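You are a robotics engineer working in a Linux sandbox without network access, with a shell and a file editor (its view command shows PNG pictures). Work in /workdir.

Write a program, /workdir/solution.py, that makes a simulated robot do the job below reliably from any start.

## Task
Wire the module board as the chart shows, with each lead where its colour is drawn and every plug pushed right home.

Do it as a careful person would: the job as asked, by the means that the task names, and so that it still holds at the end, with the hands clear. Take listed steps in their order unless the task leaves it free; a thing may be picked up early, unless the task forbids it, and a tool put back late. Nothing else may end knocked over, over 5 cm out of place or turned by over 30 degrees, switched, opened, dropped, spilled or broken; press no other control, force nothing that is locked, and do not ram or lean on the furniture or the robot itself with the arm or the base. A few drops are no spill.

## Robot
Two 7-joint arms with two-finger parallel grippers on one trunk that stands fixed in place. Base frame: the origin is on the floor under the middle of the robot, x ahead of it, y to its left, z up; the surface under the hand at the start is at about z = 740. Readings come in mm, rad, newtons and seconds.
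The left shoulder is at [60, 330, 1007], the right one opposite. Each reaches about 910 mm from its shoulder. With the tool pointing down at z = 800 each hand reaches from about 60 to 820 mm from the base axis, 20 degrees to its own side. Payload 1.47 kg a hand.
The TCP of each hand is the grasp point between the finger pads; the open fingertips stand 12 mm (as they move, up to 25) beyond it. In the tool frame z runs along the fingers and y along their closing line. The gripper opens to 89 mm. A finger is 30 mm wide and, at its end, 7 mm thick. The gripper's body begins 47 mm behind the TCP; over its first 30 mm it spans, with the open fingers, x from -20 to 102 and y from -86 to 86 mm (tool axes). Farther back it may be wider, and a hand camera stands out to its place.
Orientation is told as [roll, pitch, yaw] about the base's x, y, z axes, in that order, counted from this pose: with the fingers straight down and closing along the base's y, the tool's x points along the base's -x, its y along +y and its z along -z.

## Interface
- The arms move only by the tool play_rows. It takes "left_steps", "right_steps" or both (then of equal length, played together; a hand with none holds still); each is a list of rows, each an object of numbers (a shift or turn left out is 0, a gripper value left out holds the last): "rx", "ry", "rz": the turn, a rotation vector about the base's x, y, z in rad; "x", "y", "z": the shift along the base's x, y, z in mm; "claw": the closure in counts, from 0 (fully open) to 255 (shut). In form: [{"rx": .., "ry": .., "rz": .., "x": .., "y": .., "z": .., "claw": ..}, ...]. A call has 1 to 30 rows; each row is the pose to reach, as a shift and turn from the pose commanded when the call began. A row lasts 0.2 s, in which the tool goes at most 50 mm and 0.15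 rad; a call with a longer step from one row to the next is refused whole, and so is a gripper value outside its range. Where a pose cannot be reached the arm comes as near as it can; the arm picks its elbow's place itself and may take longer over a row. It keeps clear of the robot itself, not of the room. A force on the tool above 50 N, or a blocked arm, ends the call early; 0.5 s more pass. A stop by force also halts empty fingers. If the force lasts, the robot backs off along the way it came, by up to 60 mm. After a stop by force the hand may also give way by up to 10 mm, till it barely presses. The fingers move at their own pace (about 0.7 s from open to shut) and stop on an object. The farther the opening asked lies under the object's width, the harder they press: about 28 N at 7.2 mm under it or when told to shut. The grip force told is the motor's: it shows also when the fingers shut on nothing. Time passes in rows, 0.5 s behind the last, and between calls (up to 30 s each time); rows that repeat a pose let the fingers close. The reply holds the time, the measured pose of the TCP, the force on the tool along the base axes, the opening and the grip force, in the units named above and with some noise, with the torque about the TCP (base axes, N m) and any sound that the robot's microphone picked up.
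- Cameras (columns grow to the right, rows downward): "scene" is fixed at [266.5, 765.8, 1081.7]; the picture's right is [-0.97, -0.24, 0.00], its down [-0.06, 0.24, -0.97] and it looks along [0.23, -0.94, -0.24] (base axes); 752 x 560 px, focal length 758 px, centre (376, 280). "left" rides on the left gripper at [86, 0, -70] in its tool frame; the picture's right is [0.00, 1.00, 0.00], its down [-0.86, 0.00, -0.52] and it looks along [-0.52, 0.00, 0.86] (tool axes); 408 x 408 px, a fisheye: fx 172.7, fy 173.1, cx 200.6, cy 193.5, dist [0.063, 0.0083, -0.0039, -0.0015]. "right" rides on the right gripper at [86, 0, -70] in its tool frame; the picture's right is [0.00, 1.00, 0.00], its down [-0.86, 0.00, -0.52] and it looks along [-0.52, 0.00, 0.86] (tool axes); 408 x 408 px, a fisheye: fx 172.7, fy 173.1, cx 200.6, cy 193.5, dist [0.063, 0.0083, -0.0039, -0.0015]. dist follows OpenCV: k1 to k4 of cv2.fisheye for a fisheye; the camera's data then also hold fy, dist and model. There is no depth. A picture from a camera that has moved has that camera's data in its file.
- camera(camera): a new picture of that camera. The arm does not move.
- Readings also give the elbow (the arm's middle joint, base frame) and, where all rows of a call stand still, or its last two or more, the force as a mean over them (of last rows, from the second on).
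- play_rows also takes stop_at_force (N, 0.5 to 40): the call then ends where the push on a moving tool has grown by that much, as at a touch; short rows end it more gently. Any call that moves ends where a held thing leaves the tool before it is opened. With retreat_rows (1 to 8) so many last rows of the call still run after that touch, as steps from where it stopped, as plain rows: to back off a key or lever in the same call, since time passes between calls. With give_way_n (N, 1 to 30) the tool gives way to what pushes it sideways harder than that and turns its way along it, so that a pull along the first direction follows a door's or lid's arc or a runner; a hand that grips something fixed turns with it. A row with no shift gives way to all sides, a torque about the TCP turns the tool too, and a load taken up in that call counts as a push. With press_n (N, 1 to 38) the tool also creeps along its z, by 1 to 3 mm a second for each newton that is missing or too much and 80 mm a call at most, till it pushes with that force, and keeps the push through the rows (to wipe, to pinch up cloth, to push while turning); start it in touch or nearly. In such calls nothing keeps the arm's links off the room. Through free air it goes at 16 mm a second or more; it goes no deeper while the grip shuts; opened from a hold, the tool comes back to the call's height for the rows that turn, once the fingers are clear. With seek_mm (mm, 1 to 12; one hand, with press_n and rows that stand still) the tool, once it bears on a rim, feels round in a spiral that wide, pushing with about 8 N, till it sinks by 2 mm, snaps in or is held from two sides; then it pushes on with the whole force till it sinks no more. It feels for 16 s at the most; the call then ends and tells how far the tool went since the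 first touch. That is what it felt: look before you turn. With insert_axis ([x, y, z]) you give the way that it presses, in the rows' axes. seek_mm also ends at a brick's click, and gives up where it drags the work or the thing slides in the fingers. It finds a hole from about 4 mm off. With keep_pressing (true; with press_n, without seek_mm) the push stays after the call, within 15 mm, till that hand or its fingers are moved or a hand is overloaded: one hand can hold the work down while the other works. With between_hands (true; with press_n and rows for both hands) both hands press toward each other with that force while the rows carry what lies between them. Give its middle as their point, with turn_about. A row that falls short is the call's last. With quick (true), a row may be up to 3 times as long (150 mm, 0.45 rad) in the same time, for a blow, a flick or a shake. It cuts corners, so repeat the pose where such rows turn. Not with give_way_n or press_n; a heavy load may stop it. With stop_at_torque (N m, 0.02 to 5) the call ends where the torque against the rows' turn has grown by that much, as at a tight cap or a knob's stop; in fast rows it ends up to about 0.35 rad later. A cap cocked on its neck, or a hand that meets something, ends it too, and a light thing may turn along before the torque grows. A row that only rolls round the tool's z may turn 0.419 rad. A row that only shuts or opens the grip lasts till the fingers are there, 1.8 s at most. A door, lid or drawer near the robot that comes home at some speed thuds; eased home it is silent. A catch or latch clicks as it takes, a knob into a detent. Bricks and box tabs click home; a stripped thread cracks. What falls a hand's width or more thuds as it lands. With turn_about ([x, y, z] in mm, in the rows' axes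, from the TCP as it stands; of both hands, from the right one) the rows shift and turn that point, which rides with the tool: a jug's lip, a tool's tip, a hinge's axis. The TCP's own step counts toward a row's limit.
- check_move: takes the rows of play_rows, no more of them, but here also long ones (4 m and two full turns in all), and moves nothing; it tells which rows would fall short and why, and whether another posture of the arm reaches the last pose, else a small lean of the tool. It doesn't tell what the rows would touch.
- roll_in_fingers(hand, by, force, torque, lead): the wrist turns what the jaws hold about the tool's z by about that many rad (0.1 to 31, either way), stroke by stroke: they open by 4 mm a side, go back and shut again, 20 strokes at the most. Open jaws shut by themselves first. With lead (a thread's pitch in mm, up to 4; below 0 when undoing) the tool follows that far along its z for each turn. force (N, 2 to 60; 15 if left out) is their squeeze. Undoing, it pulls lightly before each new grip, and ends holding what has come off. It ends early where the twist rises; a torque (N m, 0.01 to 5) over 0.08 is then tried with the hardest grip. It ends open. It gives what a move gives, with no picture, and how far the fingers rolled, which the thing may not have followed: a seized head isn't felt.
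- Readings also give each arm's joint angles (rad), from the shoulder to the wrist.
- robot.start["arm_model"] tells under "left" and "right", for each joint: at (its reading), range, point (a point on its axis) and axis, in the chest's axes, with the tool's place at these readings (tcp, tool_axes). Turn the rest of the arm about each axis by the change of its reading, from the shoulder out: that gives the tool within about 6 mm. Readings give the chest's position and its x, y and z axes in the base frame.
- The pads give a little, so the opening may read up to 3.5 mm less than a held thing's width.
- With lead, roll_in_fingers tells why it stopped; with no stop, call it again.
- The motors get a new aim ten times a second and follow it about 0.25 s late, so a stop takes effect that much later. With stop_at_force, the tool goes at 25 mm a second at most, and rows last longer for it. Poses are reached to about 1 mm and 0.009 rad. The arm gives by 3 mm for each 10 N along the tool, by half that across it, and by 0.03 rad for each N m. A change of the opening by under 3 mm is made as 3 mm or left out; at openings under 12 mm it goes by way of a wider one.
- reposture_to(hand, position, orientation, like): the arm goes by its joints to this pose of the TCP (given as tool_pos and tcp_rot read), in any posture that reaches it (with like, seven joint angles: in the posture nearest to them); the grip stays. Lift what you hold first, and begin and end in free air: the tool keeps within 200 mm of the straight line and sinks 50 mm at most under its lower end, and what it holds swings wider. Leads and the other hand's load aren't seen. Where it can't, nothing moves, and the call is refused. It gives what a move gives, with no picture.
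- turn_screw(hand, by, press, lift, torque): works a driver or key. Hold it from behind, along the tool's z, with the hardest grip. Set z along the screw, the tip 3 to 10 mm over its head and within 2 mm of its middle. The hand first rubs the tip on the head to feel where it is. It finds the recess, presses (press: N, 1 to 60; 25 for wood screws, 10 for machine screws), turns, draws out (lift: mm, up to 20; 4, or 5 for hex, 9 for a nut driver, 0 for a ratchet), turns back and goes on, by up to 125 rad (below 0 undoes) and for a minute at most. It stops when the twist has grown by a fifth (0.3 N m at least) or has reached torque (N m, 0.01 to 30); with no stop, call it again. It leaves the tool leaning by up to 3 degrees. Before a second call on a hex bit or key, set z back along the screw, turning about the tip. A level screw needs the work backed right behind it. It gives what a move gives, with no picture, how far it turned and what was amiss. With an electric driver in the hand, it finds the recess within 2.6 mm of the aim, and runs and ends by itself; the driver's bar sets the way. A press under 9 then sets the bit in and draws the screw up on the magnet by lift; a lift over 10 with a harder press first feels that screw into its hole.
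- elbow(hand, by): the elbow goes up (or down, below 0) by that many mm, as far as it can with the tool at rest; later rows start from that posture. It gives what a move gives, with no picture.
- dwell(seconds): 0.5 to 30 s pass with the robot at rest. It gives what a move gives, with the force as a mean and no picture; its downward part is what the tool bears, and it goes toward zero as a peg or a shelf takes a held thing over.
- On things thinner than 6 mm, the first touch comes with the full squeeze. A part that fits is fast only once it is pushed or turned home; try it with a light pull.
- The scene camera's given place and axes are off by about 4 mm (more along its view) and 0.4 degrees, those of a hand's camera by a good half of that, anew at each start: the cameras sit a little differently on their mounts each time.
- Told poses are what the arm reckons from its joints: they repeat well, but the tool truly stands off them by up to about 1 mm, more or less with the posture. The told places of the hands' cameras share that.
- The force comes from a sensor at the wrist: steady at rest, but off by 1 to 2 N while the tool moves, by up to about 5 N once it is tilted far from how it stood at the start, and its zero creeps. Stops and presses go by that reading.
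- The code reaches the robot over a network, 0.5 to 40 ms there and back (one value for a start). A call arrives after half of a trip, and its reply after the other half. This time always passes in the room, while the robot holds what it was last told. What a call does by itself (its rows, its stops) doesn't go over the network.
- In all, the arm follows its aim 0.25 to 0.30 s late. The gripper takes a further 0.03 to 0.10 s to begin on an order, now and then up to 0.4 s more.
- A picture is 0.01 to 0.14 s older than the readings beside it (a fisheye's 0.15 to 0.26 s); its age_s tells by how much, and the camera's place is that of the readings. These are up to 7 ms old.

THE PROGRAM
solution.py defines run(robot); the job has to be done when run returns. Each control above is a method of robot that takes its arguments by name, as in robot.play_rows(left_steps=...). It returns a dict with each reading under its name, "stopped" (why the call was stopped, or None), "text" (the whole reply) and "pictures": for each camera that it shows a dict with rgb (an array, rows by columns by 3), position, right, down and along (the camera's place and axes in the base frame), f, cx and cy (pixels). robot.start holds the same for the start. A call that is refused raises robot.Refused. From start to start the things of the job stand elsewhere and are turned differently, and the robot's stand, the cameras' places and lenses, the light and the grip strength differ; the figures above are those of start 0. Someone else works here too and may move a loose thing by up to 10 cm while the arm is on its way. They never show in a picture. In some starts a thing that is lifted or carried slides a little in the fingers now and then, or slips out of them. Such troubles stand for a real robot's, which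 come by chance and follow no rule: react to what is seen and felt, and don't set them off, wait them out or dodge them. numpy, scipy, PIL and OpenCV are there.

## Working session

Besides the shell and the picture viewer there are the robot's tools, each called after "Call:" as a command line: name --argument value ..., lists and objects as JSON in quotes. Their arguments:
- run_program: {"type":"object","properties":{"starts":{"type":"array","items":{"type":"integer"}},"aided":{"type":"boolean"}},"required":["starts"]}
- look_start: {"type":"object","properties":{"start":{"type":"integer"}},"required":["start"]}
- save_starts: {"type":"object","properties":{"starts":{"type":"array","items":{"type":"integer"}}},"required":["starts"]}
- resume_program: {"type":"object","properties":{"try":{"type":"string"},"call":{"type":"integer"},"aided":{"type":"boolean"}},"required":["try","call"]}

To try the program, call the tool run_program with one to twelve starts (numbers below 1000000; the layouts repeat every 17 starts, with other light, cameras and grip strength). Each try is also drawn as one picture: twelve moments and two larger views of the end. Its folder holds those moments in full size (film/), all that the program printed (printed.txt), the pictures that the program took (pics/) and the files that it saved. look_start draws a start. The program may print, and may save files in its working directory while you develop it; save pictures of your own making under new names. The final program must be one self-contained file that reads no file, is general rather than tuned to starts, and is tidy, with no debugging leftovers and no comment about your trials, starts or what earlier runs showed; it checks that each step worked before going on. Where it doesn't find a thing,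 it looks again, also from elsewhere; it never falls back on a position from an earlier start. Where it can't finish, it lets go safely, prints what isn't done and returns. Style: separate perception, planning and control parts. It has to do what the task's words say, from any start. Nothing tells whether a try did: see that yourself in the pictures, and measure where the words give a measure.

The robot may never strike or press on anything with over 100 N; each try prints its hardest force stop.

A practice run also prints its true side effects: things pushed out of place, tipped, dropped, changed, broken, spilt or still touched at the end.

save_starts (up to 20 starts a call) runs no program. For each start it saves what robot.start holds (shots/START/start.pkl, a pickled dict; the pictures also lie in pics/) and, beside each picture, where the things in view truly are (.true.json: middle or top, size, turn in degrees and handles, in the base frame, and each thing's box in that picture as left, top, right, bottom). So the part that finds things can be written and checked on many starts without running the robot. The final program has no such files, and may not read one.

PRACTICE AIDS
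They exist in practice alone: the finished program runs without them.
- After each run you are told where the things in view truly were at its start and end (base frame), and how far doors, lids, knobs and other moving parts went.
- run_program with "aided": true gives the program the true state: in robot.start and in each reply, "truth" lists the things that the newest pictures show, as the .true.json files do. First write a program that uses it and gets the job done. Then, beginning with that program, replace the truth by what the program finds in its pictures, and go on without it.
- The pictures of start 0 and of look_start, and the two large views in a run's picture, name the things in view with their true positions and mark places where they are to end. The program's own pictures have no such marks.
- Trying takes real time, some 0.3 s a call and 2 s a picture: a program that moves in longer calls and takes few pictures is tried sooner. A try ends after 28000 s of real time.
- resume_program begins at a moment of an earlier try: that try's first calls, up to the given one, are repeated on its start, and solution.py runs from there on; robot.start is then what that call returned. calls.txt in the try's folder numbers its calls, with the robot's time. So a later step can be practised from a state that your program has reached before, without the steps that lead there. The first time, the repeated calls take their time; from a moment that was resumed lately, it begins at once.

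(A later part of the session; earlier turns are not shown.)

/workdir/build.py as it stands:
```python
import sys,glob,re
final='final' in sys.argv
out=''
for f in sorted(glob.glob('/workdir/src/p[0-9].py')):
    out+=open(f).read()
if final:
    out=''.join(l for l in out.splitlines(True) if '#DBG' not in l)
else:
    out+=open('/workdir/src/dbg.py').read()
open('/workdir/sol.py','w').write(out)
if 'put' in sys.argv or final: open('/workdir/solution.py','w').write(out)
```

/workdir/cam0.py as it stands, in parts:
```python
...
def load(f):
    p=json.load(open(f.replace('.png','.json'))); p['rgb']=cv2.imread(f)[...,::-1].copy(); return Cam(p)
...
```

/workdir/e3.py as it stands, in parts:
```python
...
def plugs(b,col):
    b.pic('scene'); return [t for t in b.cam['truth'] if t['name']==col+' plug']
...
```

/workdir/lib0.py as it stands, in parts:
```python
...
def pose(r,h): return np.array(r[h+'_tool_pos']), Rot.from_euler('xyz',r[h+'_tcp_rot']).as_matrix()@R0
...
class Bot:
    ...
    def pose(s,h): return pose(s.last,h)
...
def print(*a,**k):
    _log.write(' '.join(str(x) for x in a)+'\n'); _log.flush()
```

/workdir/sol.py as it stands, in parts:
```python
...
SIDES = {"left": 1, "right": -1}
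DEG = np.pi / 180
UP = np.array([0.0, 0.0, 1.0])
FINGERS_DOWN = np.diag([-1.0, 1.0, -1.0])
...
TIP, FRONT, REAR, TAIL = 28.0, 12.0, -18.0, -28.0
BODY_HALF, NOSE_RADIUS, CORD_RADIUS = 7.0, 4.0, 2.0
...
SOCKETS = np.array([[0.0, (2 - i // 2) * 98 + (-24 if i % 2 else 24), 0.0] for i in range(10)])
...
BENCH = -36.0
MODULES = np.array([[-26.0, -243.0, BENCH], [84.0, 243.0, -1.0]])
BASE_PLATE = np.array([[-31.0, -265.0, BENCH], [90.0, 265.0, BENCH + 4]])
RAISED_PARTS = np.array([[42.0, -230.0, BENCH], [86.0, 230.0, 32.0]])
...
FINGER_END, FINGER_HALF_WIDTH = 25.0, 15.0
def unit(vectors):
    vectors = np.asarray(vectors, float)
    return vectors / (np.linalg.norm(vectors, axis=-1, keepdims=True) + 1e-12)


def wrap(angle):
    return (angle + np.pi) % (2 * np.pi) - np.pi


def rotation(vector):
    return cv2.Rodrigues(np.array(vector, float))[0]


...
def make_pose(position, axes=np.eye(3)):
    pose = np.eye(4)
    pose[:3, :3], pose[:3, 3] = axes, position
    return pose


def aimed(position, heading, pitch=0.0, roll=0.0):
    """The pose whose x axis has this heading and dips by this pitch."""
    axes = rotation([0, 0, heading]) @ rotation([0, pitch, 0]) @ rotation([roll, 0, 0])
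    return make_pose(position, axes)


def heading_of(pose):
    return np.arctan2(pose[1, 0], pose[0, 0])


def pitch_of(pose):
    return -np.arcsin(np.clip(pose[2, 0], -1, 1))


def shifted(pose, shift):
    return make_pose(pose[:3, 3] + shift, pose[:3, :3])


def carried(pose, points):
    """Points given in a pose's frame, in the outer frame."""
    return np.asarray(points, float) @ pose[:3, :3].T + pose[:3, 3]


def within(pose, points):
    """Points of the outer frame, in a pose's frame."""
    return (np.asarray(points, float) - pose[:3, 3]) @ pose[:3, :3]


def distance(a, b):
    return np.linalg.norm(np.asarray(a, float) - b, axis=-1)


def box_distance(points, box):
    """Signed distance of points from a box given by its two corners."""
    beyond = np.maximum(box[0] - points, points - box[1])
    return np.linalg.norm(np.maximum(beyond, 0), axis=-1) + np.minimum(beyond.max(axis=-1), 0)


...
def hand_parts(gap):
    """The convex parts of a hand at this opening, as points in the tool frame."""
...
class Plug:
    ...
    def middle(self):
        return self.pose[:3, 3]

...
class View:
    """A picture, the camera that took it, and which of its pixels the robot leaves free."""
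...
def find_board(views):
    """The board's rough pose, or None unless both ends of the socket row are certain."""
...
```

```bash
cd /workdir && cat > src/p3.py <<'EOF'


# ======================================================================================
# Planning
# ======================================================================================

OPEN, NARROW = 30.0, 22.0
HELD_GAP = 2 * BODY_HALF
LIFT = 45.0
HOVER = 110.0
NOSE_CLEARANCE = 14.0

# What the arms keep off, in the board's frame: the board, the chart and the bench's flanks.
KEEP_OFF = (MODULES, BASE_PLATE, RAISED_PARTS,
            np.array([[-330.0, -2000, -800], [2000, 2000, BENCH]]),
            np.array([[115.0, -450, BENCH], [2000, 450, 260]]),
            np.array([[-330.0, 440, BENCH], [2000, 2000, 40]]),
            np.array([[-2000.0, -2000, -800], [2000, -585, 2000]]))


class Arm:
    """One arm's kinematics."""

    def __init__(self, start, side):
        model = start["arm_model"][side]
        chest = make_pose(start["chest position"], np.array(start["chest axes"]).T)
        self.side, self.sign = side, SIDES[side]
        self.rest = np.array(model["at"])
        self.low, self.high = np.array(model["range"]).T
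        self.pivots = carried(chest, model["point"])
        self.axes = unit(np.array(model["axis"]) @ chest[:3, :3].T)
        tool_axes = Rotation.from_matrix(np.array(model["tool_axes"]).T).as_matrix()
        self.tool = chest @ make_pose(model["tcp"], tool_axes)

    def forward(self, joints):
        """The tool's pose and the joints' pivots and axes in a posture."""
        turn, shift = np.eye(3), np.zeros(3)
        pivots, axes = np.empty((2, 7, 3))
        for i, angle in enumerate(joints - self.rest):
            pivots[i], axes[i] = turn @ self.pivots[i] + shift, turn @ self.axes[i]
            turn = turn @ rotation(angle * self.axes[i])
            shift = pivots[i] - turn @ self.pivots[i]
        return make_pose(shift, turn) @ self.tool, pivots, axes

    def cramp(self, joints, margin):
        """By how much each joint is nearer to its limits than the margin."""
        return joints - np.clip(joints, self.low + margin, self.high - margin)

    def solve(self, tool, seed):
        """A posture near the seed that reaches a pose with the elbow tucked in, or None."""
        joints = np.array(seed, float)
        tucked = self.pivots[0, 1] - 15 * self.sign
        for _ in range(30):
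            reached, pivots, axes = self.forward(joints)
            miss = np.r_[tool[:3, 3] - reached[:3, 3],
                         200 * cv2.Rodrigues(tool[:3, :3] @ reached[:3, :3].T)[0].ravel()]
            cramp = self.cramp(joints, 0.35)
            elbow = np.cross(axes, pivots[3] - pivots)[:, 1] * (np.arange(7) < 3)
            rows = np.vstack([np.cross(axes, reached[:3, 3] - pivots).T, 200 * axes.T, 0.02 * elbow,
                              np.diag(12.0 * (cramp != 0)), 1.5 * np.eye(7)])
            wanted = np.r_[miss, 0.02 * (tucked - pivots[3, 1]), -12 * cramp, 1.5 * (seed - joints)]
            step = np.linalg.solve(rows.T @ rows + 4 * np.eye(7), rows.T @ wanted)
            size = np.abs(step).max()
            if size < 0.01:
                reachable = np.linalg.norm(miss) < 3 and not self.cramp(joints, 0.1).any()
                return joints + step if reachable else None
            joints = joints + step * min(1, 0.4 / size)
        return None

    def postures(self, tool):
        """The elbow-up postures that reach a pose, one for each way round of the wrist."""
        wrist = carried(tool, [0, 0, -250]) - self.pivots[0]
        base = -self.sign * np.arctan2(wrist[1], wrist[0])
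        found = []
        for roll in (0.0, -2.3, 2.3):
            joints = self.solve(tool, np.array([base, 0.1, 0, 1.8, 0, 0.9, roll]))
            if joints is not None and abs(joints[4]) < 1.9 and all(
                    abs(joints[6] - other[6]) > 2 for other in found):
                found.append(joints)
        return found

    def balls(self, joints):
        """Middles and radii of balls that enclose the arm from its elbow to the hand."""
        tool, pivots, _ = self.forward(joints)
        forearm = np.linspace(pivots[3], pivots[4], 6)
        wrist = carried(tool, [[0, 0, -250], [0, 0, -205], [0, 0, -160]])
        return np.vstack([forearm, wrist]), np.array([65, 65, 60, 55, 55, 55, 55, 48, 45.0])


@lru_cache(maxsize=None)
def hand_points(gap):
    return np.vstack(hand_parts(gap))


def plug_clearance(points, plugs):
    """How far the nearest of these points is from the nearest of these plugs."""
    body = np.array([[REAR, -BODY_HALF, -BODY_HALF], [FRONT, BODY_HALF, BODY_HALF]])
    shaft = np.array([[TAIL, -NOSE_RADIUS, -NOSE_RADIUS], [TIP, NOSE_RADIUS, NOSE_RADIUS]])
    nearest = 100.0
    for plug in plugs:
        local = within(plug.pose, points)
        local = local[np.abs(local).max(axis=1) < 70]
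        if len(local):
            nearest = min(nearest, box_distance(local, body).min(), box_distance(local, shaft).min())
    return nearest


@dataclass
class Bench:
    """What is known of the work: the board, the wiring asked for and where the plugs are."""
    board: np.ndarray
    wiring: tuple = ()
    seated: dict = field(default_factory=dict)
    loose: list = field(default_factory=list)

    def socket(self, number):
        return carried(self.board, SOCKETS[number])

    def open_sockets(self, colour):
        return [n for n, c in enumerate(self.wiring) if c == colour and n not in self.seated]

    def other_end(self, plug):
        """Where the other plug of this plug's lead is, or None."""
        return next((other for other in [*self.seated.values(), *self.loose]
                     if other.colour == plug.colour and other is not plug), None)

    def clearance(self, points, radii=0.0):
        """How far points, or balls around them, are from all that is fixed."""
        local = within(self.board, points)
        fixed = min((box_distance(local, box) - radii).min() for box in KEEP_OFF)
        return min(fixed, plug_clearance(points, self.seated.values()) - np.max(radii))


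def arm_clearance(bench, arm, joints, obstacles):
    """How far an arm's links are from the bench and from other balls."""
    middles, radii = arm.balls(joints)
    apart = distance(middles[:, None], obstacles[0]) - radii[:, None] - obstacles[1]
    local = within(bench.board, middles)
    return min(apart.min() - 60, *((box_distance(local, box) - radii).min() for box in KEEP_OFF))


def viewpoint(board, x, y, height, heading, lean, camera_turn):
    """A tool pose over the bench; with a camera turn of 180 degrees the camera is on top."""
    axes = rotation([0, 0, heading * DEG]) @ rotation([0, -lean * DEG, 0]) @ FINGERS_DOWN
    return board @ make_pose([x, y, BENCH + height], axes @ rotation([0, 0, camera_turn * DEG]))


def plan_transit(bench, arm, start, goal, obstacles):
    """Postures that lead the empty hand from one posture to another over everything."""
    cords = np.array([[-70.0, -250, BENCH], [60, 250, 110 if bench.seated else 0]])

    def room(joints):
        hand = carried(arm.forward(joints)[0], hand_points(OPEN)[::3])
        return min(bench.clearance(hand), box_distance(within(bench.board, hand), cords).min() + 25,
                   arm_clearance(bench, arm, joints, obstacles) + 25)

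    def clear(a, b):
        needed = min(40, room(a) - 5, room(b) - 5)
        steps = int(np.abs(b - a).max() / 0.12) + 3
        return all(room(joints) > needed for joints in np.linspace(a, b, steps)[1:-1])

    def raised(joints, height):
        return arm.solve(shifted(arm.forward(joints)[0], [-0.3 * height, 0, height]), joints)

    for up, down in ((0, 0), (60, 0), (0, 60), (60, 60), (130, 60), (60, 130), (130, 130), (200, 200)):
        path = [start] + [raised(joints, height) for joints, height in ((start, up), (goal, down))
                          if height] + [goal]
        if all(joints is not None for joints in path) and all(map(clear, path, path[1:])):
            return path[1:]
    return None


def grip_pose(lean):
    """The tool's pose in a plug's frame: leaning back over the cord, clear of the plug's front."""
    axes = rotation([0, -lean, 0]) @ FINGERS_DOWN
    corners = np.array([[x, 0, FINGER_END] for x in (-FINGER_HALF_WIDTH, FINGER_HALF_WIDTH)]) @ axes.T
    return make_pose([FRONT - 2 - corners[:, 0].max(), 0, 2 - BODY_HALF - corners[:, 2].min()], axes)


@dataclass(eq=False)
class Job:
    """One plug's way from where it lies into a socket, or to a better place if socket is None."""
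    plug: Plug
    side: str
    lean: float
    opening: float
    socket: int
    goal: np.ndarray
    turn: float
    cost: float
    route: list = None

    @property
    def grip(self):
        return grip_pose(self.lean)

    @property
    def grasp(self):
        return level(self.plug.pose) @ self.grip


def level(pose):
    """A plug's pose without its roll, as the closing jaws leave it."""
    return aimed(pose[:3, 3], heading_of(pose), pitch_of(pose))


def carry_poses(bench, job):
    """The plug's poses from just lifted to just over its goal."""
    start, goal = job.plug.pose, job.goal
    first = within(bench.board, start[:3, 3] + LIFT * UP)
    last = within(bench.board, goal[:3, 3])
    turned = np.array([min(first[0], STAGE_X), (first[1] + last[1]) / 2, max(first[2], STAGE_Z)])
    heading, pitch = heading_of(start), pitch_of(start)
    steps = max(3, int(np.ceil(np.hypot(job.turn, pitch_of(goal) - pitch) / 0.65)))
    poses = [aimed(carried(bench.board, first + (turned - first) * min(1, 1.5 * t)),
                   heading + job.turn * t, pitch + (pitch_of(goal) - pitch) * t)
             for t in np.linspace(0, 1, steps + 1)]
    if job.socket is not None:
        poses.append(make_pose(carried(bench.board, [-55, last[1], 62]), goal[:3, :3]))
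        return poses + [shifted(goal, (TIP - FRONT + NOSE_CLEARANCE) * UP)]
    return poses + [shifted(goal, 25 * UP)]


STAGE_X, STAGE_Z = -150.0, 45.0


def rehearse(bench, arm, job, obstacles):
    """The job with its route (postures from grasp to goal) and full cost, or None."""
    tools = [pose @ job.grip for pose in [level(job.plug.pose), *carry_poses(bench, job), job.goal]]
    best = None
    for joints in arm.postures(tools[-1]):
        route, cost = [], job.cost
        for tool in tools[::-1]:
            before, joints = joints, arm.solve(tool, joints)
            if joints is None or np.abs(joints - before).max() > 1.3:
                break
            room = arm_clearance(bench, arm, joints, obstacles)
            inner = tool is not tools[0] and tool is not tools[-1]
            if room < 5 or inner and bench.clearance(carried(tool, hand_points(HELD_GAP))) < 6:
                break
            route.insert(0, (tool, joints))
            cost += (4 * np.sum(arm.cramp(joints, 0.5) ** 2) + max(0, 30 - room) / 50
                     + 0.15 * max(0, abs(joints[4]) - 0.8))
        else:
            hover = arm.solve(shifted(tools[0], HOVER * UP), route[1][1])
            if hover is not None and (best is None or cost < best.cost):
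                best = replace(job, route=route, cost=cost)
    return best


def grasp_cost(bench, plug, lean, opening):
    """How awkward it is to take a plug like this, or None if the hand would hit something."""
    grasp = level(plug.pose) @ grip_pose(lean)
    others = [other for other in bench.loose if other is not plug]
    hand = carried(grasp, hand_points(opening))
    swept = np.vstack([hand + height * UP for height in (3, 20, 40)])
    fixed, loose = bench.clearance(swept), plug_clearance(swept, others)
    if fixed < 2.5 or loose < -1:
        return None
    return max(0, 4.5 - fixed) + max(0, 4 - loose) + (opening < OPEN)


def insertion_jobs(bench, plug):
    """The ways to take a plug straight to a socket, with what they cost before rehearsal."""
    other = bench.other_end(plug)
    anchored = other in bench.seated.values()
    board_heading = heading_of(bench.board)
    tail = wrap(heading_of(plug.pose) + np.pi - board_heading)
    if other is not None:
        toward = within(bench.board, other.middle) - within(bench.board, plug.middle)
        bearing = np.arctan2(toward[1], toward[0])
        tail = bearing + wrap(tail - bearing)
    leans = {30 * DEG: 0.0, 22 * DEG: 0.6, 36 * DEG: 0.9, 14 * DEG: 1.5}
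    grasps = [(lean, opening, leans[lean] + cost) for lean in leans for opening in (OPEN, NARROW)
              for cost in [grasp_cost(bench, plug, lean, opening)] if cost is not None]
    for socket, facing in itertools.product(bench.open_sockets(plug.colour),
                                            np.array([0, 15, -15, 30, -30]) * DEG):
        goal = aimed(bench.socket(socket) + FRONT * UP, board_heading + facing + np.pi, np.pi / 2)
        dragging = 0 if anchored or other is None else distance(other.middle, goal[:3, 3]) / 80
        for lean, opening, cost in grasps:
            hand = carried(goal @ grip_pose(lean), hand_points(OPEN))
            room = min(bench.clearance(hand + 6 * UP),
                       plug_clearance(hand, [p for p in bench.loose if p is not plug]) + 3)
            if room < 3:
                continue
            cost += max(0, 8 - room) / 2 + abs(facing) + dragging
            for turn, twisting in ((facing - tail, 0), (facing - tail + 2 * np.pi * np.sign(tail), 4)):
                if abs(turn) < 235 * DEG:
                    for side, sign in SIDES.items():
                        reaching = max(0, -sign * (goal[1, 3] + plug.middle[1]) / 2) / 150
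                        yield Job(plug, side, lean, opening, socket, goal, turn,
                                  cost + twisting + abs(turn) / 2 + reaching)


def cheapest(bench, arms, jobs, obstacles):
    """The cheapest of these jobs that passes its rehearsal, or None."""
    best = None
    for job in sorted(jobs, key=lambda job: job.cost)[:150]:
        if best is not None and job.cost > best.cost - 0.3:
            break
        job = rehearse(bench, arms[job.side], job, obstacles[job.side])
        if job is not None and (best is None or job.cost < best.cost):
            best = job
    return best
EOF
python3 - <<'EOF'
s=open('/workdir/src/p1.py').read()
s=s.replace('''def heading_of(pose):
    return np.arctan2(pose[1, 0], pose[0, 0])
''','''def heading_of(pose):
    return np.arctan2(pose[1, 0], pose[0, 0])
''')
open('/workdir/src/p1.py','w').write(s)
EOF
python3 build.py; cat > t4.py <<'EOF'
from sol import *
import glob,json,pickle,time
np.set_printoptions(precision=2,suppress=True,linewidth=200)
def tool(r,h): return make_pose(r[h+'_tool_pos'],Rotation.from_euler('xyz',r[h+'_tcp_rot']).as_matrix()@FINGERS_DOWN)
def parts(r): return [carried(tool(r,h),p) for h in SIDES for p in hand_parts(round(r[h+'_finger_gap']))]
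W=('red', 'yellow', 'red', 'blue', 'yellow', 'green', 'blue', 'black', 'green', 'black')
for s in (0,3,7,10,15):
    st=pickle.load(open(f'shots/{s}/start.pkl','rb')); sv=[View(c,p,parts(st)) for c,p in st['pictures'].items()]
    T=[t for t in json.load(open(f'shots/{s}/pics/000_scene.true.json'))['things'] if t['name'].endswith('plug')]
    b=find_board(sv); B=Bench(b,W)
    B.loose=[Plug(t['name'].split()[0],aimed(t['centre'],(t['yaw']+90)*DEG)) for t in T]
    arms={h:Arm(st,h) for h in SIDES}
    ob={}
    for h,a in arms.items():
        park=viewpoint(np.eye(4),400,a.sign*340,1100,0,20,180); q=a.postures(park); ob['left' if h=='right' else 'right']=a.balls(q[0])
    print(s,b[:3,3],q)
    for p in B.loose:
        t=time.time(); J=list(insertion_jobs(B,p)); t1=time.time(); j=cheapest(B,arms,J,ob)
        print(' ',p.colour,within(b,p.middle).round(),round(heading_of(p.pose)/DEG),len(J),f'{t1-t:.2f} {time.time()-t1:.2f}',None if j is None else (j.side,round(j.lean/DEG),j.opening,j.socket,round(j.turn/DEG),round(j.cost,2),j.route[0][1],j.route[-1][1]))
EOF
python3 t4.py
```

```text
0 [652.32 -59.13 776.  ] [array([-0.06, -0.77,  0.02,  2.52,  0.03,  1.05, -0.06])]
  red [-117.  272.  -29.] -13 320 0.10 0.24 ('left', 30, 30.0, 2, 193, np.float64(4.74), array([-0.29,  0.37,  0.37,  2.3 , -2.17,  0.04, -1.18]), array([ 0.01,  1.18,  0.94,  1.88,  0.73, -1.31, -0.92]))
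  red [-128.  227.  -29.] -13 320 0.10 0.37 ('right', 30, 30.0, 0, -152, np.float64(4.72), array([ 0.21,  1.42,  1.38,  1.44, -1.9 ,  1.56, -1.25]), array([ 1.45,  1.23, -0.82,  1.62,  0.61, -0.23,  0.46]))
  yellow [-93. -79. -29.] -8 320 0.10 0.23 ('left', 30, 30.0, 4, 158, np.float64(5.2), array([-0.01,  1.26,  1.23,  1.64, -1.83,  1.18, -1.55]), array([ 0.07,  0.98,  0.69,  2.  ,  0.34, -0.84, -0.73]))
  yellow [ -99. -125.  -29.] -8 320 0.10 0.05 ('right', 30, 30.0, 4, -157, np.float64(3.78), array([-0.07,  0.37,  0.33,  2.3 , -1.64,  0.29, -1.23]), array([ 0.06,  0.97,  0.71,  2.05,  0.55, -1.03, -0.72]))
  green [-152. -182.  -29.] 34 288 0.10 0.40 ('right', 30, 30.0, 8, 146, np.float64(4.93), array([-0.65,  0.42,  0.84,  2.3 ,  2.55, -0.11,  0.06]), array([ 0.06,  0.73,  0.29,  2.35,  0.38, -1.03, -0.24]))
  green [-126. -220.  -29.] 34 288 0.10 0.57 ('right', 36, 30.0, 5, -214, np.float64(6.09), array([ 0.05,  0.47, -0.36,  2.5 , -1.19, -0.66, -2.72]), array([ 0.07,  0.96,  0.77,  1.95,  0.91, -1.08, -0.83]))
  black [-131.  171.  -29.] 7 320 0.10 0.13 ('left', 30, 30.0, 7, 158, np.float64(5.57), array([-0.09,  0.4 ,  0.56,  2.31, -1.57,  0.46, -1.17]), array([ 1.47,  1.28, -0.91,  1.58,  0.34, -0.16,  0.79]))
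  black [-125.  125.  -29.] 7 320 0.10 0.05 ('right', 30, 30.0, 7, -187, np.float64(6.13), array([-0.07,  0.86,  0.97,  1.95, -1.64,  0.85, -1.39]), array([ 0.05,  0.8 ,  0.46,  2.25,  0.56, -1.07, -0.41]))
  blue [-87.  67. -29.] -7 320 0.10 0.09 ('left', 30, 30.0, 3, 172, np.float64(3.59), array([-0.07,  0.67,  0.71,  2.02, -1.56,  0.56, -1.46]), array([ 0.07,  1.03,  0.77,  1.98,  0.59, -1.06, -0.81]))
  blue [-93.  22. -29.] -7 320 0.10 0.11 ('right', 30, 30.0, 3, -143, np.float64(3.17), array([-0.06,  0.63,  0.72,  2.06, -1.5 ,  0.68, -1.26]), array([ 0.06,  0.93,  0.63,  2.06,  0.26, -0.84, -0.63]))
3 [602.13  96.94 776.  ] [array([-0.06, -0.77,  0.02,  2.52,  0.04,  1.05, -0.06])]
  red [-139.  237.  -29.] -21 320 0.09 1.51 ('left', 36, 30.0, 0, 171, np.float64(7.69), array([ 1.64, -0.58, -2.02,  2.52, -2.76,  0.08, -1.32]), array([ 0.14,  0.73, -0.56,  2.31, -1.01, -1.12,  0.43]))
  red [-155.  194.  -29.] -21 320 0.10 0.79 ('left', 30, 30.0, 0, -129, np.float64(5.95), array([-0.81,  0.2 ,  0.89,  2.53,  2.7 ,  0.02,  0.11]), array([ 0.  ,  0.81,  0.49,  2.27,  0.99, -1.26, -0.33]))
  yellow [-157.  -67.  -29.] 15 320 0.10 0.27 ('left', 36, 30.0, 4, 150, np.float64(5.35), array([-0.09,  0.57,  0.99,  2.31, -1.59,  0.98, -0.82]), array([ 0.07,  0.65,  0.45,  2.43,  0.38, -0.91, -0.36]))
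  yellow [-145. -111.  -29.] 15 320 0.10 0.21 ('right', 30, 30.0, 4, -165, np.float64(5.18), array([-0.13,  0.46,  0.8 ,  2.33, -1.73,  0.46, -1.25]), array([ 0.16,  1.19,  0.97,  1.83,  0.55, -1.03, -1.08]))
  green [-104. -209.  -29.] 16 320 0.09 0.29 ('left', 30, 30.0, 8, 134, np.float64(4.4), array([ 0.07,  1.24,  1.28,  1.71, -1.75,  1.48, -1.08]), array([ 0.09,  1.06,  0.86,  2.02,  0.47, -1.  , -0.9 ]))
  green [ -92. -253.  -29.] 16 320 0.09 0.62 ('right', 30, 30.0, 5, -166, np.float64(5.2), array([-0.24,  0.36,  0.47,  2.35, -2.08,  0.11, -1.21]), array([ 0.09,  1.06,  0.85,  2.02,  0.47, -1.  , -0.89]))
  black [-88. 142. -29.] -32 288 0.10 0.51 ('left', 36, 30.0, 7, 197, np.float64(6.85), array([ 0.3 ,  0.44, -0.46,  2.6 , -0.98, -0.68, -2.75]), array([ 0.12,  1.03,  0.9 ,  1.97,  0.81, -1.1 , -0.94]))
  black [-112.  103.  -29.] -32 288 0.10 0.14 ('left', 30, 30.0, 7, -133, np.float64(5.83), array([-0.61,  0.36,  0.85,  2.74,  0.2 , -0.34,  2.52]), array([ 0.08,  0.95,  0.95,  1.88, -2.03,  1.42,  2.28]))
  blue [-118.   47.  -29.] -11 320 0.10 0.68 ('left', 36, 30.0, 6, 176, np.float64(5.27), array([-0.33,  0.3 ,  0.67,  2.47, -2.29,  0.31, -0.83]), array([ 0.09,  0.88,  0.77,  2.15,  0.73, -1.01, -0.75]))
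  blue [-127.    2.  -29.] -11 320 0.10 0.30 ('right', 30, 30.0, 3, -154, np.float64(4.39), array([ 0.  ,  1.15,  1.25,  1.86, -1.73,  1.39, -1.08]), array([ 1.62,  1.22, -0.88,  1.75,  0.63, -0.22,  0.55]))
7 [711.39  91.09 776.  ] [array([-0.06, -0.77,  0.02,  2.52,  0.03,  1.05, -0.06])]
  red [-91. 221. -29.] -5 320 0.10 0.54 ('left', 36, 30.0, 2, 200, np.float64(4.52), array([ 0.24,  0.52, -0.36,  2.38, -0.58, -0.44, -2.63]), array([ 0.05,  0.91,  0.55,  1.84,  1.04, -0.96, -0.78]))
  red [-94. 175. -29.] -5 320 0.10 0.24 ('left', 30, 30.0, 0, -205, np.float64(4.0), array([ 0.1 ,  0.46,  0.13,  2.33,  0.61, -0.21,  2.63]), array([ 0.12,  0.97, -0.54,  1.85, -0.96, -1.12,  0.65]))
  yellow [-149.  -81.  -29.] -5 320 0.11 0.02 ('left', 30, 30.0, 4, 185, np.float64(4.72), array([-0.06,  0.66,  0.71,  2.03, -1.55,  0.58, -1.42]), array([ 0.06,  1.01,  0.65,  1.85,  0.73, -1.03, -0.76]))
  yellow [-152. -127.  -29.] -5 320 0.10 0.12 ('right', 30, 30.0, 4, -160, np.float64(4.69), array([-0.07,  0.63,  0.71,  2.06, -1.51,  0.65, -1.29]), array([ 0.39,  1.4 ,  0.97,  1.11,  0.81, -0.95, -1.38]))
  green [-113. -202.  -29.] 20 320 0.10 0.40 ('right', 30, 30.0, 8, 130, np.float64(4.54), array([ 0.45,  0.5 ,  0.04,  2.26,  0.55, -0.16,  2.71]), array([ 0.07,  0.97,  0.75,  1.62, -1.91,  1.32,  2.22]))
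  green [ -97. -245.  -29.] 20 320 0.10 0.03 ('right', 30, 30.0, 8, -200, np.float64(3.55), array([ 0.19,  0.51, -0.04,  2.19, -0.99, -0.14, -2.31]), array([ 0.07,  1.11,  0.77,  1.73,  0.77, -1.09, -0.9 ]))
  black [-138.  135.  -29.] -18 320 0.10 0.04 ('left', 30, 30.0, 7, 183, np.float64(5.36), array([ 0.14,  0.4 , -0.11,  2.45, -0.67, -0.28, -2.71]), array([ 0.15,  1.21,  0.86,  1.58,  0.69, -0.96, -1.09]))
  black [-152.   91.  -29.] -18 320 0.10 0.19 ('right', 30, 30.0, 7, -132, np.float64(6.19), array([ 0.34,  1.45,  1.35,  1.18, -1.88,  1.55, -1.29]), array([ 0.05,  0.91,  0.43,  1.95,  0.01, -0.69, -0.4 ]))
  blue [-127.   24.  -29.] -20 320 0.10 0.05 ('left', 30, 30.0, 6, 185, np.float64(4.09), array([-0.01,  0.51,  0.25,  2.13, -1.62,  0.04, -1.69]), array([ 0.09,  1.07,  0.72,  1.78,  0.61, -0.9 , -0.88]))
  blue [-143.  -19.  -29.] -20 320 0.10 0.18 ('right', 30, 30.0, 6, -160, np.float64(4.04), array([ 0.01,  1.2 ,  1.2 ,  1.62, -1.7 ,  1.38, -1.16]), array([ 1.37,  1.23, -0.89,  1.74,  0.66, -0.21,  0.53]))
10 [ 697.94 -102.61  776.  ] [array([-0.06, -0.77,  0.02,  2.52,  0.03,  1.05, -0.06])]
  red [-125.  247.  -29.] -25 288 0.10 0.03 ('left', 30, 30.0, 0, 205, np.float64(3.83), array([ 0.29,  0.44, -0.1 ,  2.36, -0.73, -0.24, -2.61]), array([ 0.05,  0.99,  0.65,  1.91,  0.72, -1.06, -0.72]))
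  red [-144.  206.  -29.] -25 320 0.10 0.35 ('right', 30, 30.0, 2, -155, np.float64(4.31), array([ 0.11,  1.33,  1.3 ,  1.49, -1.77,  1.55, -1.1 ]), array([ 1.41,  1.22, -0.89,  1.78,  0.7 , -0.22,  0.51]))
  yellow [-122.  -77.  -29.] -26 288 0.10 0.56 ('left', 22, 30.0, 4, 206, np.float64(6.17), array([ 0.05,  1.46,  1.39,  1.39, -1.77,  1.2 , -2.09]), array([ 1.56,  1.54, -1.14,  1.63,  0.63, -0.08,  0.91]))
  yellow [-142. -116.  -29.] -27 288 0.10 0.02 ('right', 30, 30.0, 4, -153, np.float64(3.76), array([-0.01,  0.36,  0.3 ,  2.3 , -1.41,  0.44, -1.13]), array([ 0.07,  1.1 ,  0.78,  1.78,  0.77, -1.13, -0.88]))
  green [-141. -193.  -29.] -3 320 0.10 0.45 ('right', 36, 30.0, 8, 153, np.float64(5.65), array([-0.21,  0.45,  0.46,  2.59,  0.6 , -0.57,  2.72]), array([ 0.07,  0.56,  0.19,  1.98, -1.86,  0.69,  2.35]))
  green [-143. -239.  -29.] -3 320 0.10 0.42 ('right', 30, 30.0, 8, -162, np.float64(5.37), array([-0.07,  0.39, -0.03,  2.16, -2.71, -0.08, -0.47]), array([ 0.05,  0.76, -0.13,  2.21, -0.39, -0.91,  0.17]))
  black [-133.  139.  -29.] 20 320 0.11 0.19 ('left', 30, 30.0, 7, 130, np.float64(5.6), array([-0.08,  0.74,  0.84,  1.96, -1.45,  0.91, -1.13]), array([ 1.03,  1.23, -0.39,  1.24,  0.43, -0.27,  0.09]))
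  black [-117.   96.  -29.] 18 320 0.10 0.02 ('right', 30, 30.0, 7, -198, np.float64(5.72), array([-0.04,  0.67,  0.6 ,  1.99, -1.54,  0.37, -1.68]), array([ 0.06,  0.79,  0.28,  2.18,  0.41, -0.92, -0.3 ]))
  blue [-85.  37. -29.] -12 320 0.10 0.28 ('left', 30, 30.0, 3, 162, np.float64(4.31), array([-0.08,  1.  ,  0.93,  1.7 , -1.61,  0.79, -1.69]), array([ 0.09,  1.  ,  0.61,  1.86,  0.29, -0.72, -0.69]))
  blue [-110.   -8.  -29.] -18 320 0.11 0.04 ('right', 30, 30.0, 3, -147, np.float64(3.03), array([-0.03,  0.55,  0.53,  2.07, -1.39,  0.61, -1.23]), array([ 0.08,  1.02,  0.69,  1.87,  0.57, -0.92, -0.8 ]))
15 [ 599.6  -100.26  776.  ] [array([-0.06, -0.77,  0.02,  2.52,  0.03,  1.05, -0.06])]
  red [-102.  273.  -29.] -16 320 0.10 2.00 ('left', 30, 30.0, 0, 165, np.float64(6.28), array([ 0.31,  0.32, -0.04,  2.27, -2.71, -0.04, -0.44]), array([ 0.03,  0.69,  0.2 ,  2.43, -0.28, -0.98, -0.14]))
  red [-115.  228.  -29.] -16 320 0.10 0.32 ('left', 30, 30.0, 0, -135, np.float64(4.34), array([ 0.37,  0.33,  0.28,  2.61,  0.73, -0.39,  2.72]), array([ 0.07,  0.65,  0.68,  2.08, -1.81,  1.25,  2.47]))
  yellow [-87. -57. -29.] 5 320 0.10 0.42 ('right', 30, 30.0, 4, 159, np.float64(4.99), array([ 0.63,  0.36,  0.02,  2.53,  0.94, -0.34,  2.72]), array([ 0.08,  0.61,  0.67,  2.14, -1.97,  1.12,  2.45]))
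  yellow [ -83. -103.  -29.] 5 320 0.10 0.85 ('right', 30, 30.0, 1, -156, np.float64(5.56), array([-0.27,  0.31,  0.43,  2.4 , -2.03,  0.15, -1.13]), array([ 0.09,  1.07,  0.86,  2.01,  0.48, -1.02, -0.9 ]))
  green [ -78. -201.  -29.] -22 320 0.10 2.49 ('right', 14, 30.0, 8, 171, np.float64(9.08), array([ 0.59,  0.58, -0.61,  1.94, -2.72, -0.52,  0.14]), array([ 1.74,  1.7 , -1.41,  2.18, -1.79, -0.2 , -2.71]))
  green [ -94. -243.  -29.] -22 320 0.10 0.54 ('right', 30, 30.0, 8, -129, np.float64(5.04), array([ 0.78,  0.37, -0.81,  2.34, -2.56, -0.07, -0.11]), array([ 0.13,  0.74, -0.4 ,  2.41, -0.78, -1.2 ,  0.24]))
  black [-145.  123.  -29.] 32 288 0.10 0.14 ('left', 30, 30.0, 7, 132, np.float64(5.34), array([-0.05,  0.69,  1.  ,  2.13, -1.37,  1.12, -0.78]), array([ 1.63,  1.3 , -0.99,  1.62,  0.22, -0.1 ,  1.01]))
  black [-116.   95.  -29.] 30 288 0.11 0.92 ('right', 36, 22.0, 7, -226, np.float64(8.62), array([-0.13,  0.52,  0.71,  2.25, -2.15,  0.31, -1.19]), array([-0.01,  0.77,  0.65,  2.3 ,  0.97, -1.16, -0.48]))
  blue [-92.  27. -29.] 1 320 0.10 0.33 ('left', 30, 30.0, 3, 148, np.float64(4.37), array([-0.06,  0.93,  1.07,  1.94, -1.65,  1.04, -1.25]), array([ 0.05,  0.92,  0.71,  2.19,  0.31, -0.96, -0.67]))
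  blue [-106.  -20.  -29.] -5 320 0.11 0.10 ('right', 30, 30.0, 3, -161, np.float64(3.69), array([-0.17,  0.35,  0.64,  2.4 , -1.65,  0.44, -1.11]), array([ 0.05,  0.99,  0.8 ,  2.16,  0.59, -1.19, -0.72]))
```

```bash
cd /workdir && cut -c1-260 runs/009_start0/log.txt | head -24; cut -c1-200 runs/007_start8/printed.txt | head -5; ls runs/009_start0/film
```

```text
t=2.2 left [430.2, 330.4, 1099.6] [-0.004, 0.002, 0.0] F [0.1, 0.0, -0.3] gap 88.8 0.0 q [0.302, -0.37, -0.243, 2.016, -0.084, 1.489, -3.06] None ["left joints allow a turn about the tool's z of: [0.0, -6.283]"] []
jump to [ 0.7   0.29 -0.34  2.32 -1.05  0.19 -1.6 ]
t=4.2 right [543.0, -136.2, 811.4] [-0.004, -0.522, -0.141] q [0.674, 0.283, -0.316, 2.32, -1.058, 0.197, -1.599] None
t=5.5 right [542.6, -135.3, 801.4] [0.002, -0.529, -0.134] F [0.3, -0.4, -0.2] gap 31.6 0.1 q [0.696, 0.316, -0.347, 2.309, -1.138, 0.162, -1.522] None ["right joints allow a turn about the tool's z of: [6.283, -1.571]"] []
t=7.9 right [544.4, -136.2, 769.3] [-0.003, -0.522, -0.141] F [0.5, -0.4, 0.1] gap 31.6 0.1 q [0.73, 0.424, -0.398, 2.262, -1.25, 0.108, -1.374] stopped in row 8 (right hand): the force on the tool changed by as much as was asked; the commanded pose now lies o
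t=9.0 right [544.4, -136.2, 769.3] [-0.003, -0.522, -0.141] F [0.6, -0.4, -0.1] gap 31.6 0.0 q [0.73, 0.424, -0.398, 2.262, -1.251, 0.108, -1.374] None ["right joints allow a turn about the tool's z of: [6.283, -1.745]"] []
t=9.8 right [542.6, -135.6, 771.5] [0.005, -0.517, -0.145] F [0.6, 0.0, -0.4] gap 31.6 0.0 q [0.723, 0.414, -0.391, 2.269, -1.241, 0.105, -1.384] None ["right joints allow a turn about the tool's z of: [6.283, -1.745]"] []
t=10.9 right [542.5, -135.5, 771.5] [0.005, -0.517, -0.145] F [0.6, 0.0, -0.4] gap 14.0 27.6 q [0.723, 0.414, -0.391, 2.269, -1.241, 0.105, -1.384] None ["right joints allow a turn about the tool's z of: [6.283, -1.745]"] []
t=11.8 right [542.0, -135.9, 811.4] [-0.002, -0.527, -0.138] F [0.6, -0.3, -0.2] gap 14.0 28.0 q [0.668, 0.281, -0.311, 2.321, -1.094, 0.194, -1.569] None ["right joints allow a turn about the tool's z of: [6.283, -1.571]"] []
13.7 [ 0.89  0.29 -0.49  2.26 -1.28  0.21 -0.58] [0.878, 0.29, -0.471, 2.255, -1.281, 0.211, -0.571]
[([577.0, -110.0, 817.0], -135.0, 88), ([556.0, -181.0, 748.0], -135.0, 90)]
15.7 [ 1.04  0.37 -0.59  2.16 -1.56  0.22  0.53] [1.023, 0.363, -0.576, 2.164, -1.567, 0.227, 0.536]
[([594.0, -83.0, 827.0], 176.0, 69), ([545.0, -153.0, 747.0], 171.0, 90)]
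17.6 [ 1.06  0.42 -0.55  2.08 -1.81  0.3   1.57] [1.035, 0.414, -0.532, 2.084, -1.819, 0.314, 1.58]
[([612.0, -55.0, 836.0], 120.0, 38), ([555.0, -110.0, 748.0], 78.0, 86)]
19.4 [ 0.99  0.45 -0.42  2.03 -1.99  0.45  2.52] [0.967, 0.452, -0.398, 2.026, -1.997, 0.456, 2.522]
[([631.0, -26.0, 845.0], 91.0, 0), ([574.0, -74.0, 750.0], 87.0, 77)]
t=20.4 right [625.7, -26.0, 825.9] [0.004, 1.047, -3.137] F [0.9, 0.6, 0.2] gap 14.0 27.8 q [0.916, 0.578, -0.367, 1.937, -2.063, 0.45, 2.613] None ["right joints allow a turn about the tool's z of: [0.524, -6.283]"] []
t=21.1 right [626.8, -26.2, 825.5] [0.005, 1.045, -3.135] F [1.0, 0.2, 0.3] gap 14.0 27.6 q [0.915, 0.579, -0.367, 1.934, -2.061, 0.449, 2.609] None ["right joints allow a turn about the tool's z of: [0.524, -6.283]"] []
t=22.0 right [626.7, -26.2, 825.6] [0.005, 1.045, -3.135] F [0.9, 0.2, 0.1] gap 14.0 28.2 q [0.915, 0.579, -0.367, 1.936, -2.061, 0.449, 2.609] None ["right joints allow a turn about the tool's z of: [0.524, -6.283]"] []
[([650.0, -26.0, 808.0], 91.0, 0), ([576.0, -71.0, 749.0], 63.0, 79)]
t=23.2 right [626.9, -26.0, 823.7] [0.005, 1.045, -3.135] F [1.1, 0.2, -0.1] gap 14.0 27.7 q [0.913, 0.585, -0.365, 1.934, -2.065, 0.45, 2.616] None ["right joints allow a turn about the tool's z of: [0.524, -6.283]"] []
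t=24.4 right [627.3, -26.2, 820.8] [0.005, 1.048, -3.134] F [1.0, 0.0, 0.7] gap 14.0 27.7 q [0.909, 0.592, -0.361, 1.93, -2.072, 0.454, 2.623] None ["right joints allow a turn about the tool's z of: [0.524, -6.283]"] []
t=25.5 right [627.9, -26.2, 819.8] [0.003, 1.053, -3.138] F [2.0, 0.1, 3.0] gap 14.0 27.7 q [0.909, 0.595, -0.36, 1.929, -2.079, 0.461, 2.634] None ["right joints allow a turn about the tool's z of: [0.524, -6.283]"] []
t=1.8 left [379.7, 420.5, 1079.9] [-0.002, -0.003, 0.002] F [0.2, -0.3, -0.3] gap 88.8 0.0 q [1.253, -1.101, -0.817, 2.108, -0.747, 1.864, -2.601] None ["left joints allow a turn about the tool's z of
t=3.0 right [479.8, -120.5, 999.6] [0.0, 0.004, 0.002] F [0.1, 0.0, 0.3] gap 0.0 23.1 q [0.431, -0.019, 0.031, 1.969, 0.003, 1.196, -2.683] None ["right joints allow a turn about the tool's z of: [5.5
t=4.0 right [479.7, -120.2, 999.8] [0.0, 0.002, 0.002] F [0.2, 0.0, 0.1] gap 0.0 22.5 q [0.431, -0.019, 0.031, 1.969, 0.002, 1.196, -2.681] None ["right joints allow a turn about the tool's z of: [5.5
t=5.8 right [600.4, -120.0, 880.6] [-0.002, -0.175, 0.0] F [0.2, 0.5, 0.3] gap 0.0 23.0 q [0.389, 0.347, 0.0, 1.895, -0.099, 0.74, -2.684] None ["right joints allow a turn about the tool's z of: [6.28
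t=6.8 right [600.1, -120.3, 880.1] [0.0, -0.175, 0.0] F [0.2, 0.3, 0.4] gap 0.0 22.5 q [0.389, 0.347, 0.0, 1.899, -0.099, 0.737, -2.684] None ["right joints allow a turn about the tool's z of: [6.283,
00_0s.png
01_6s.png
02_11s.png
03_14s.png
04_16s.png
05_18s.png
06_22s.png
07_28s.png
08_33s.png
09_36s.png
10_39s.png
11_39s.png
```

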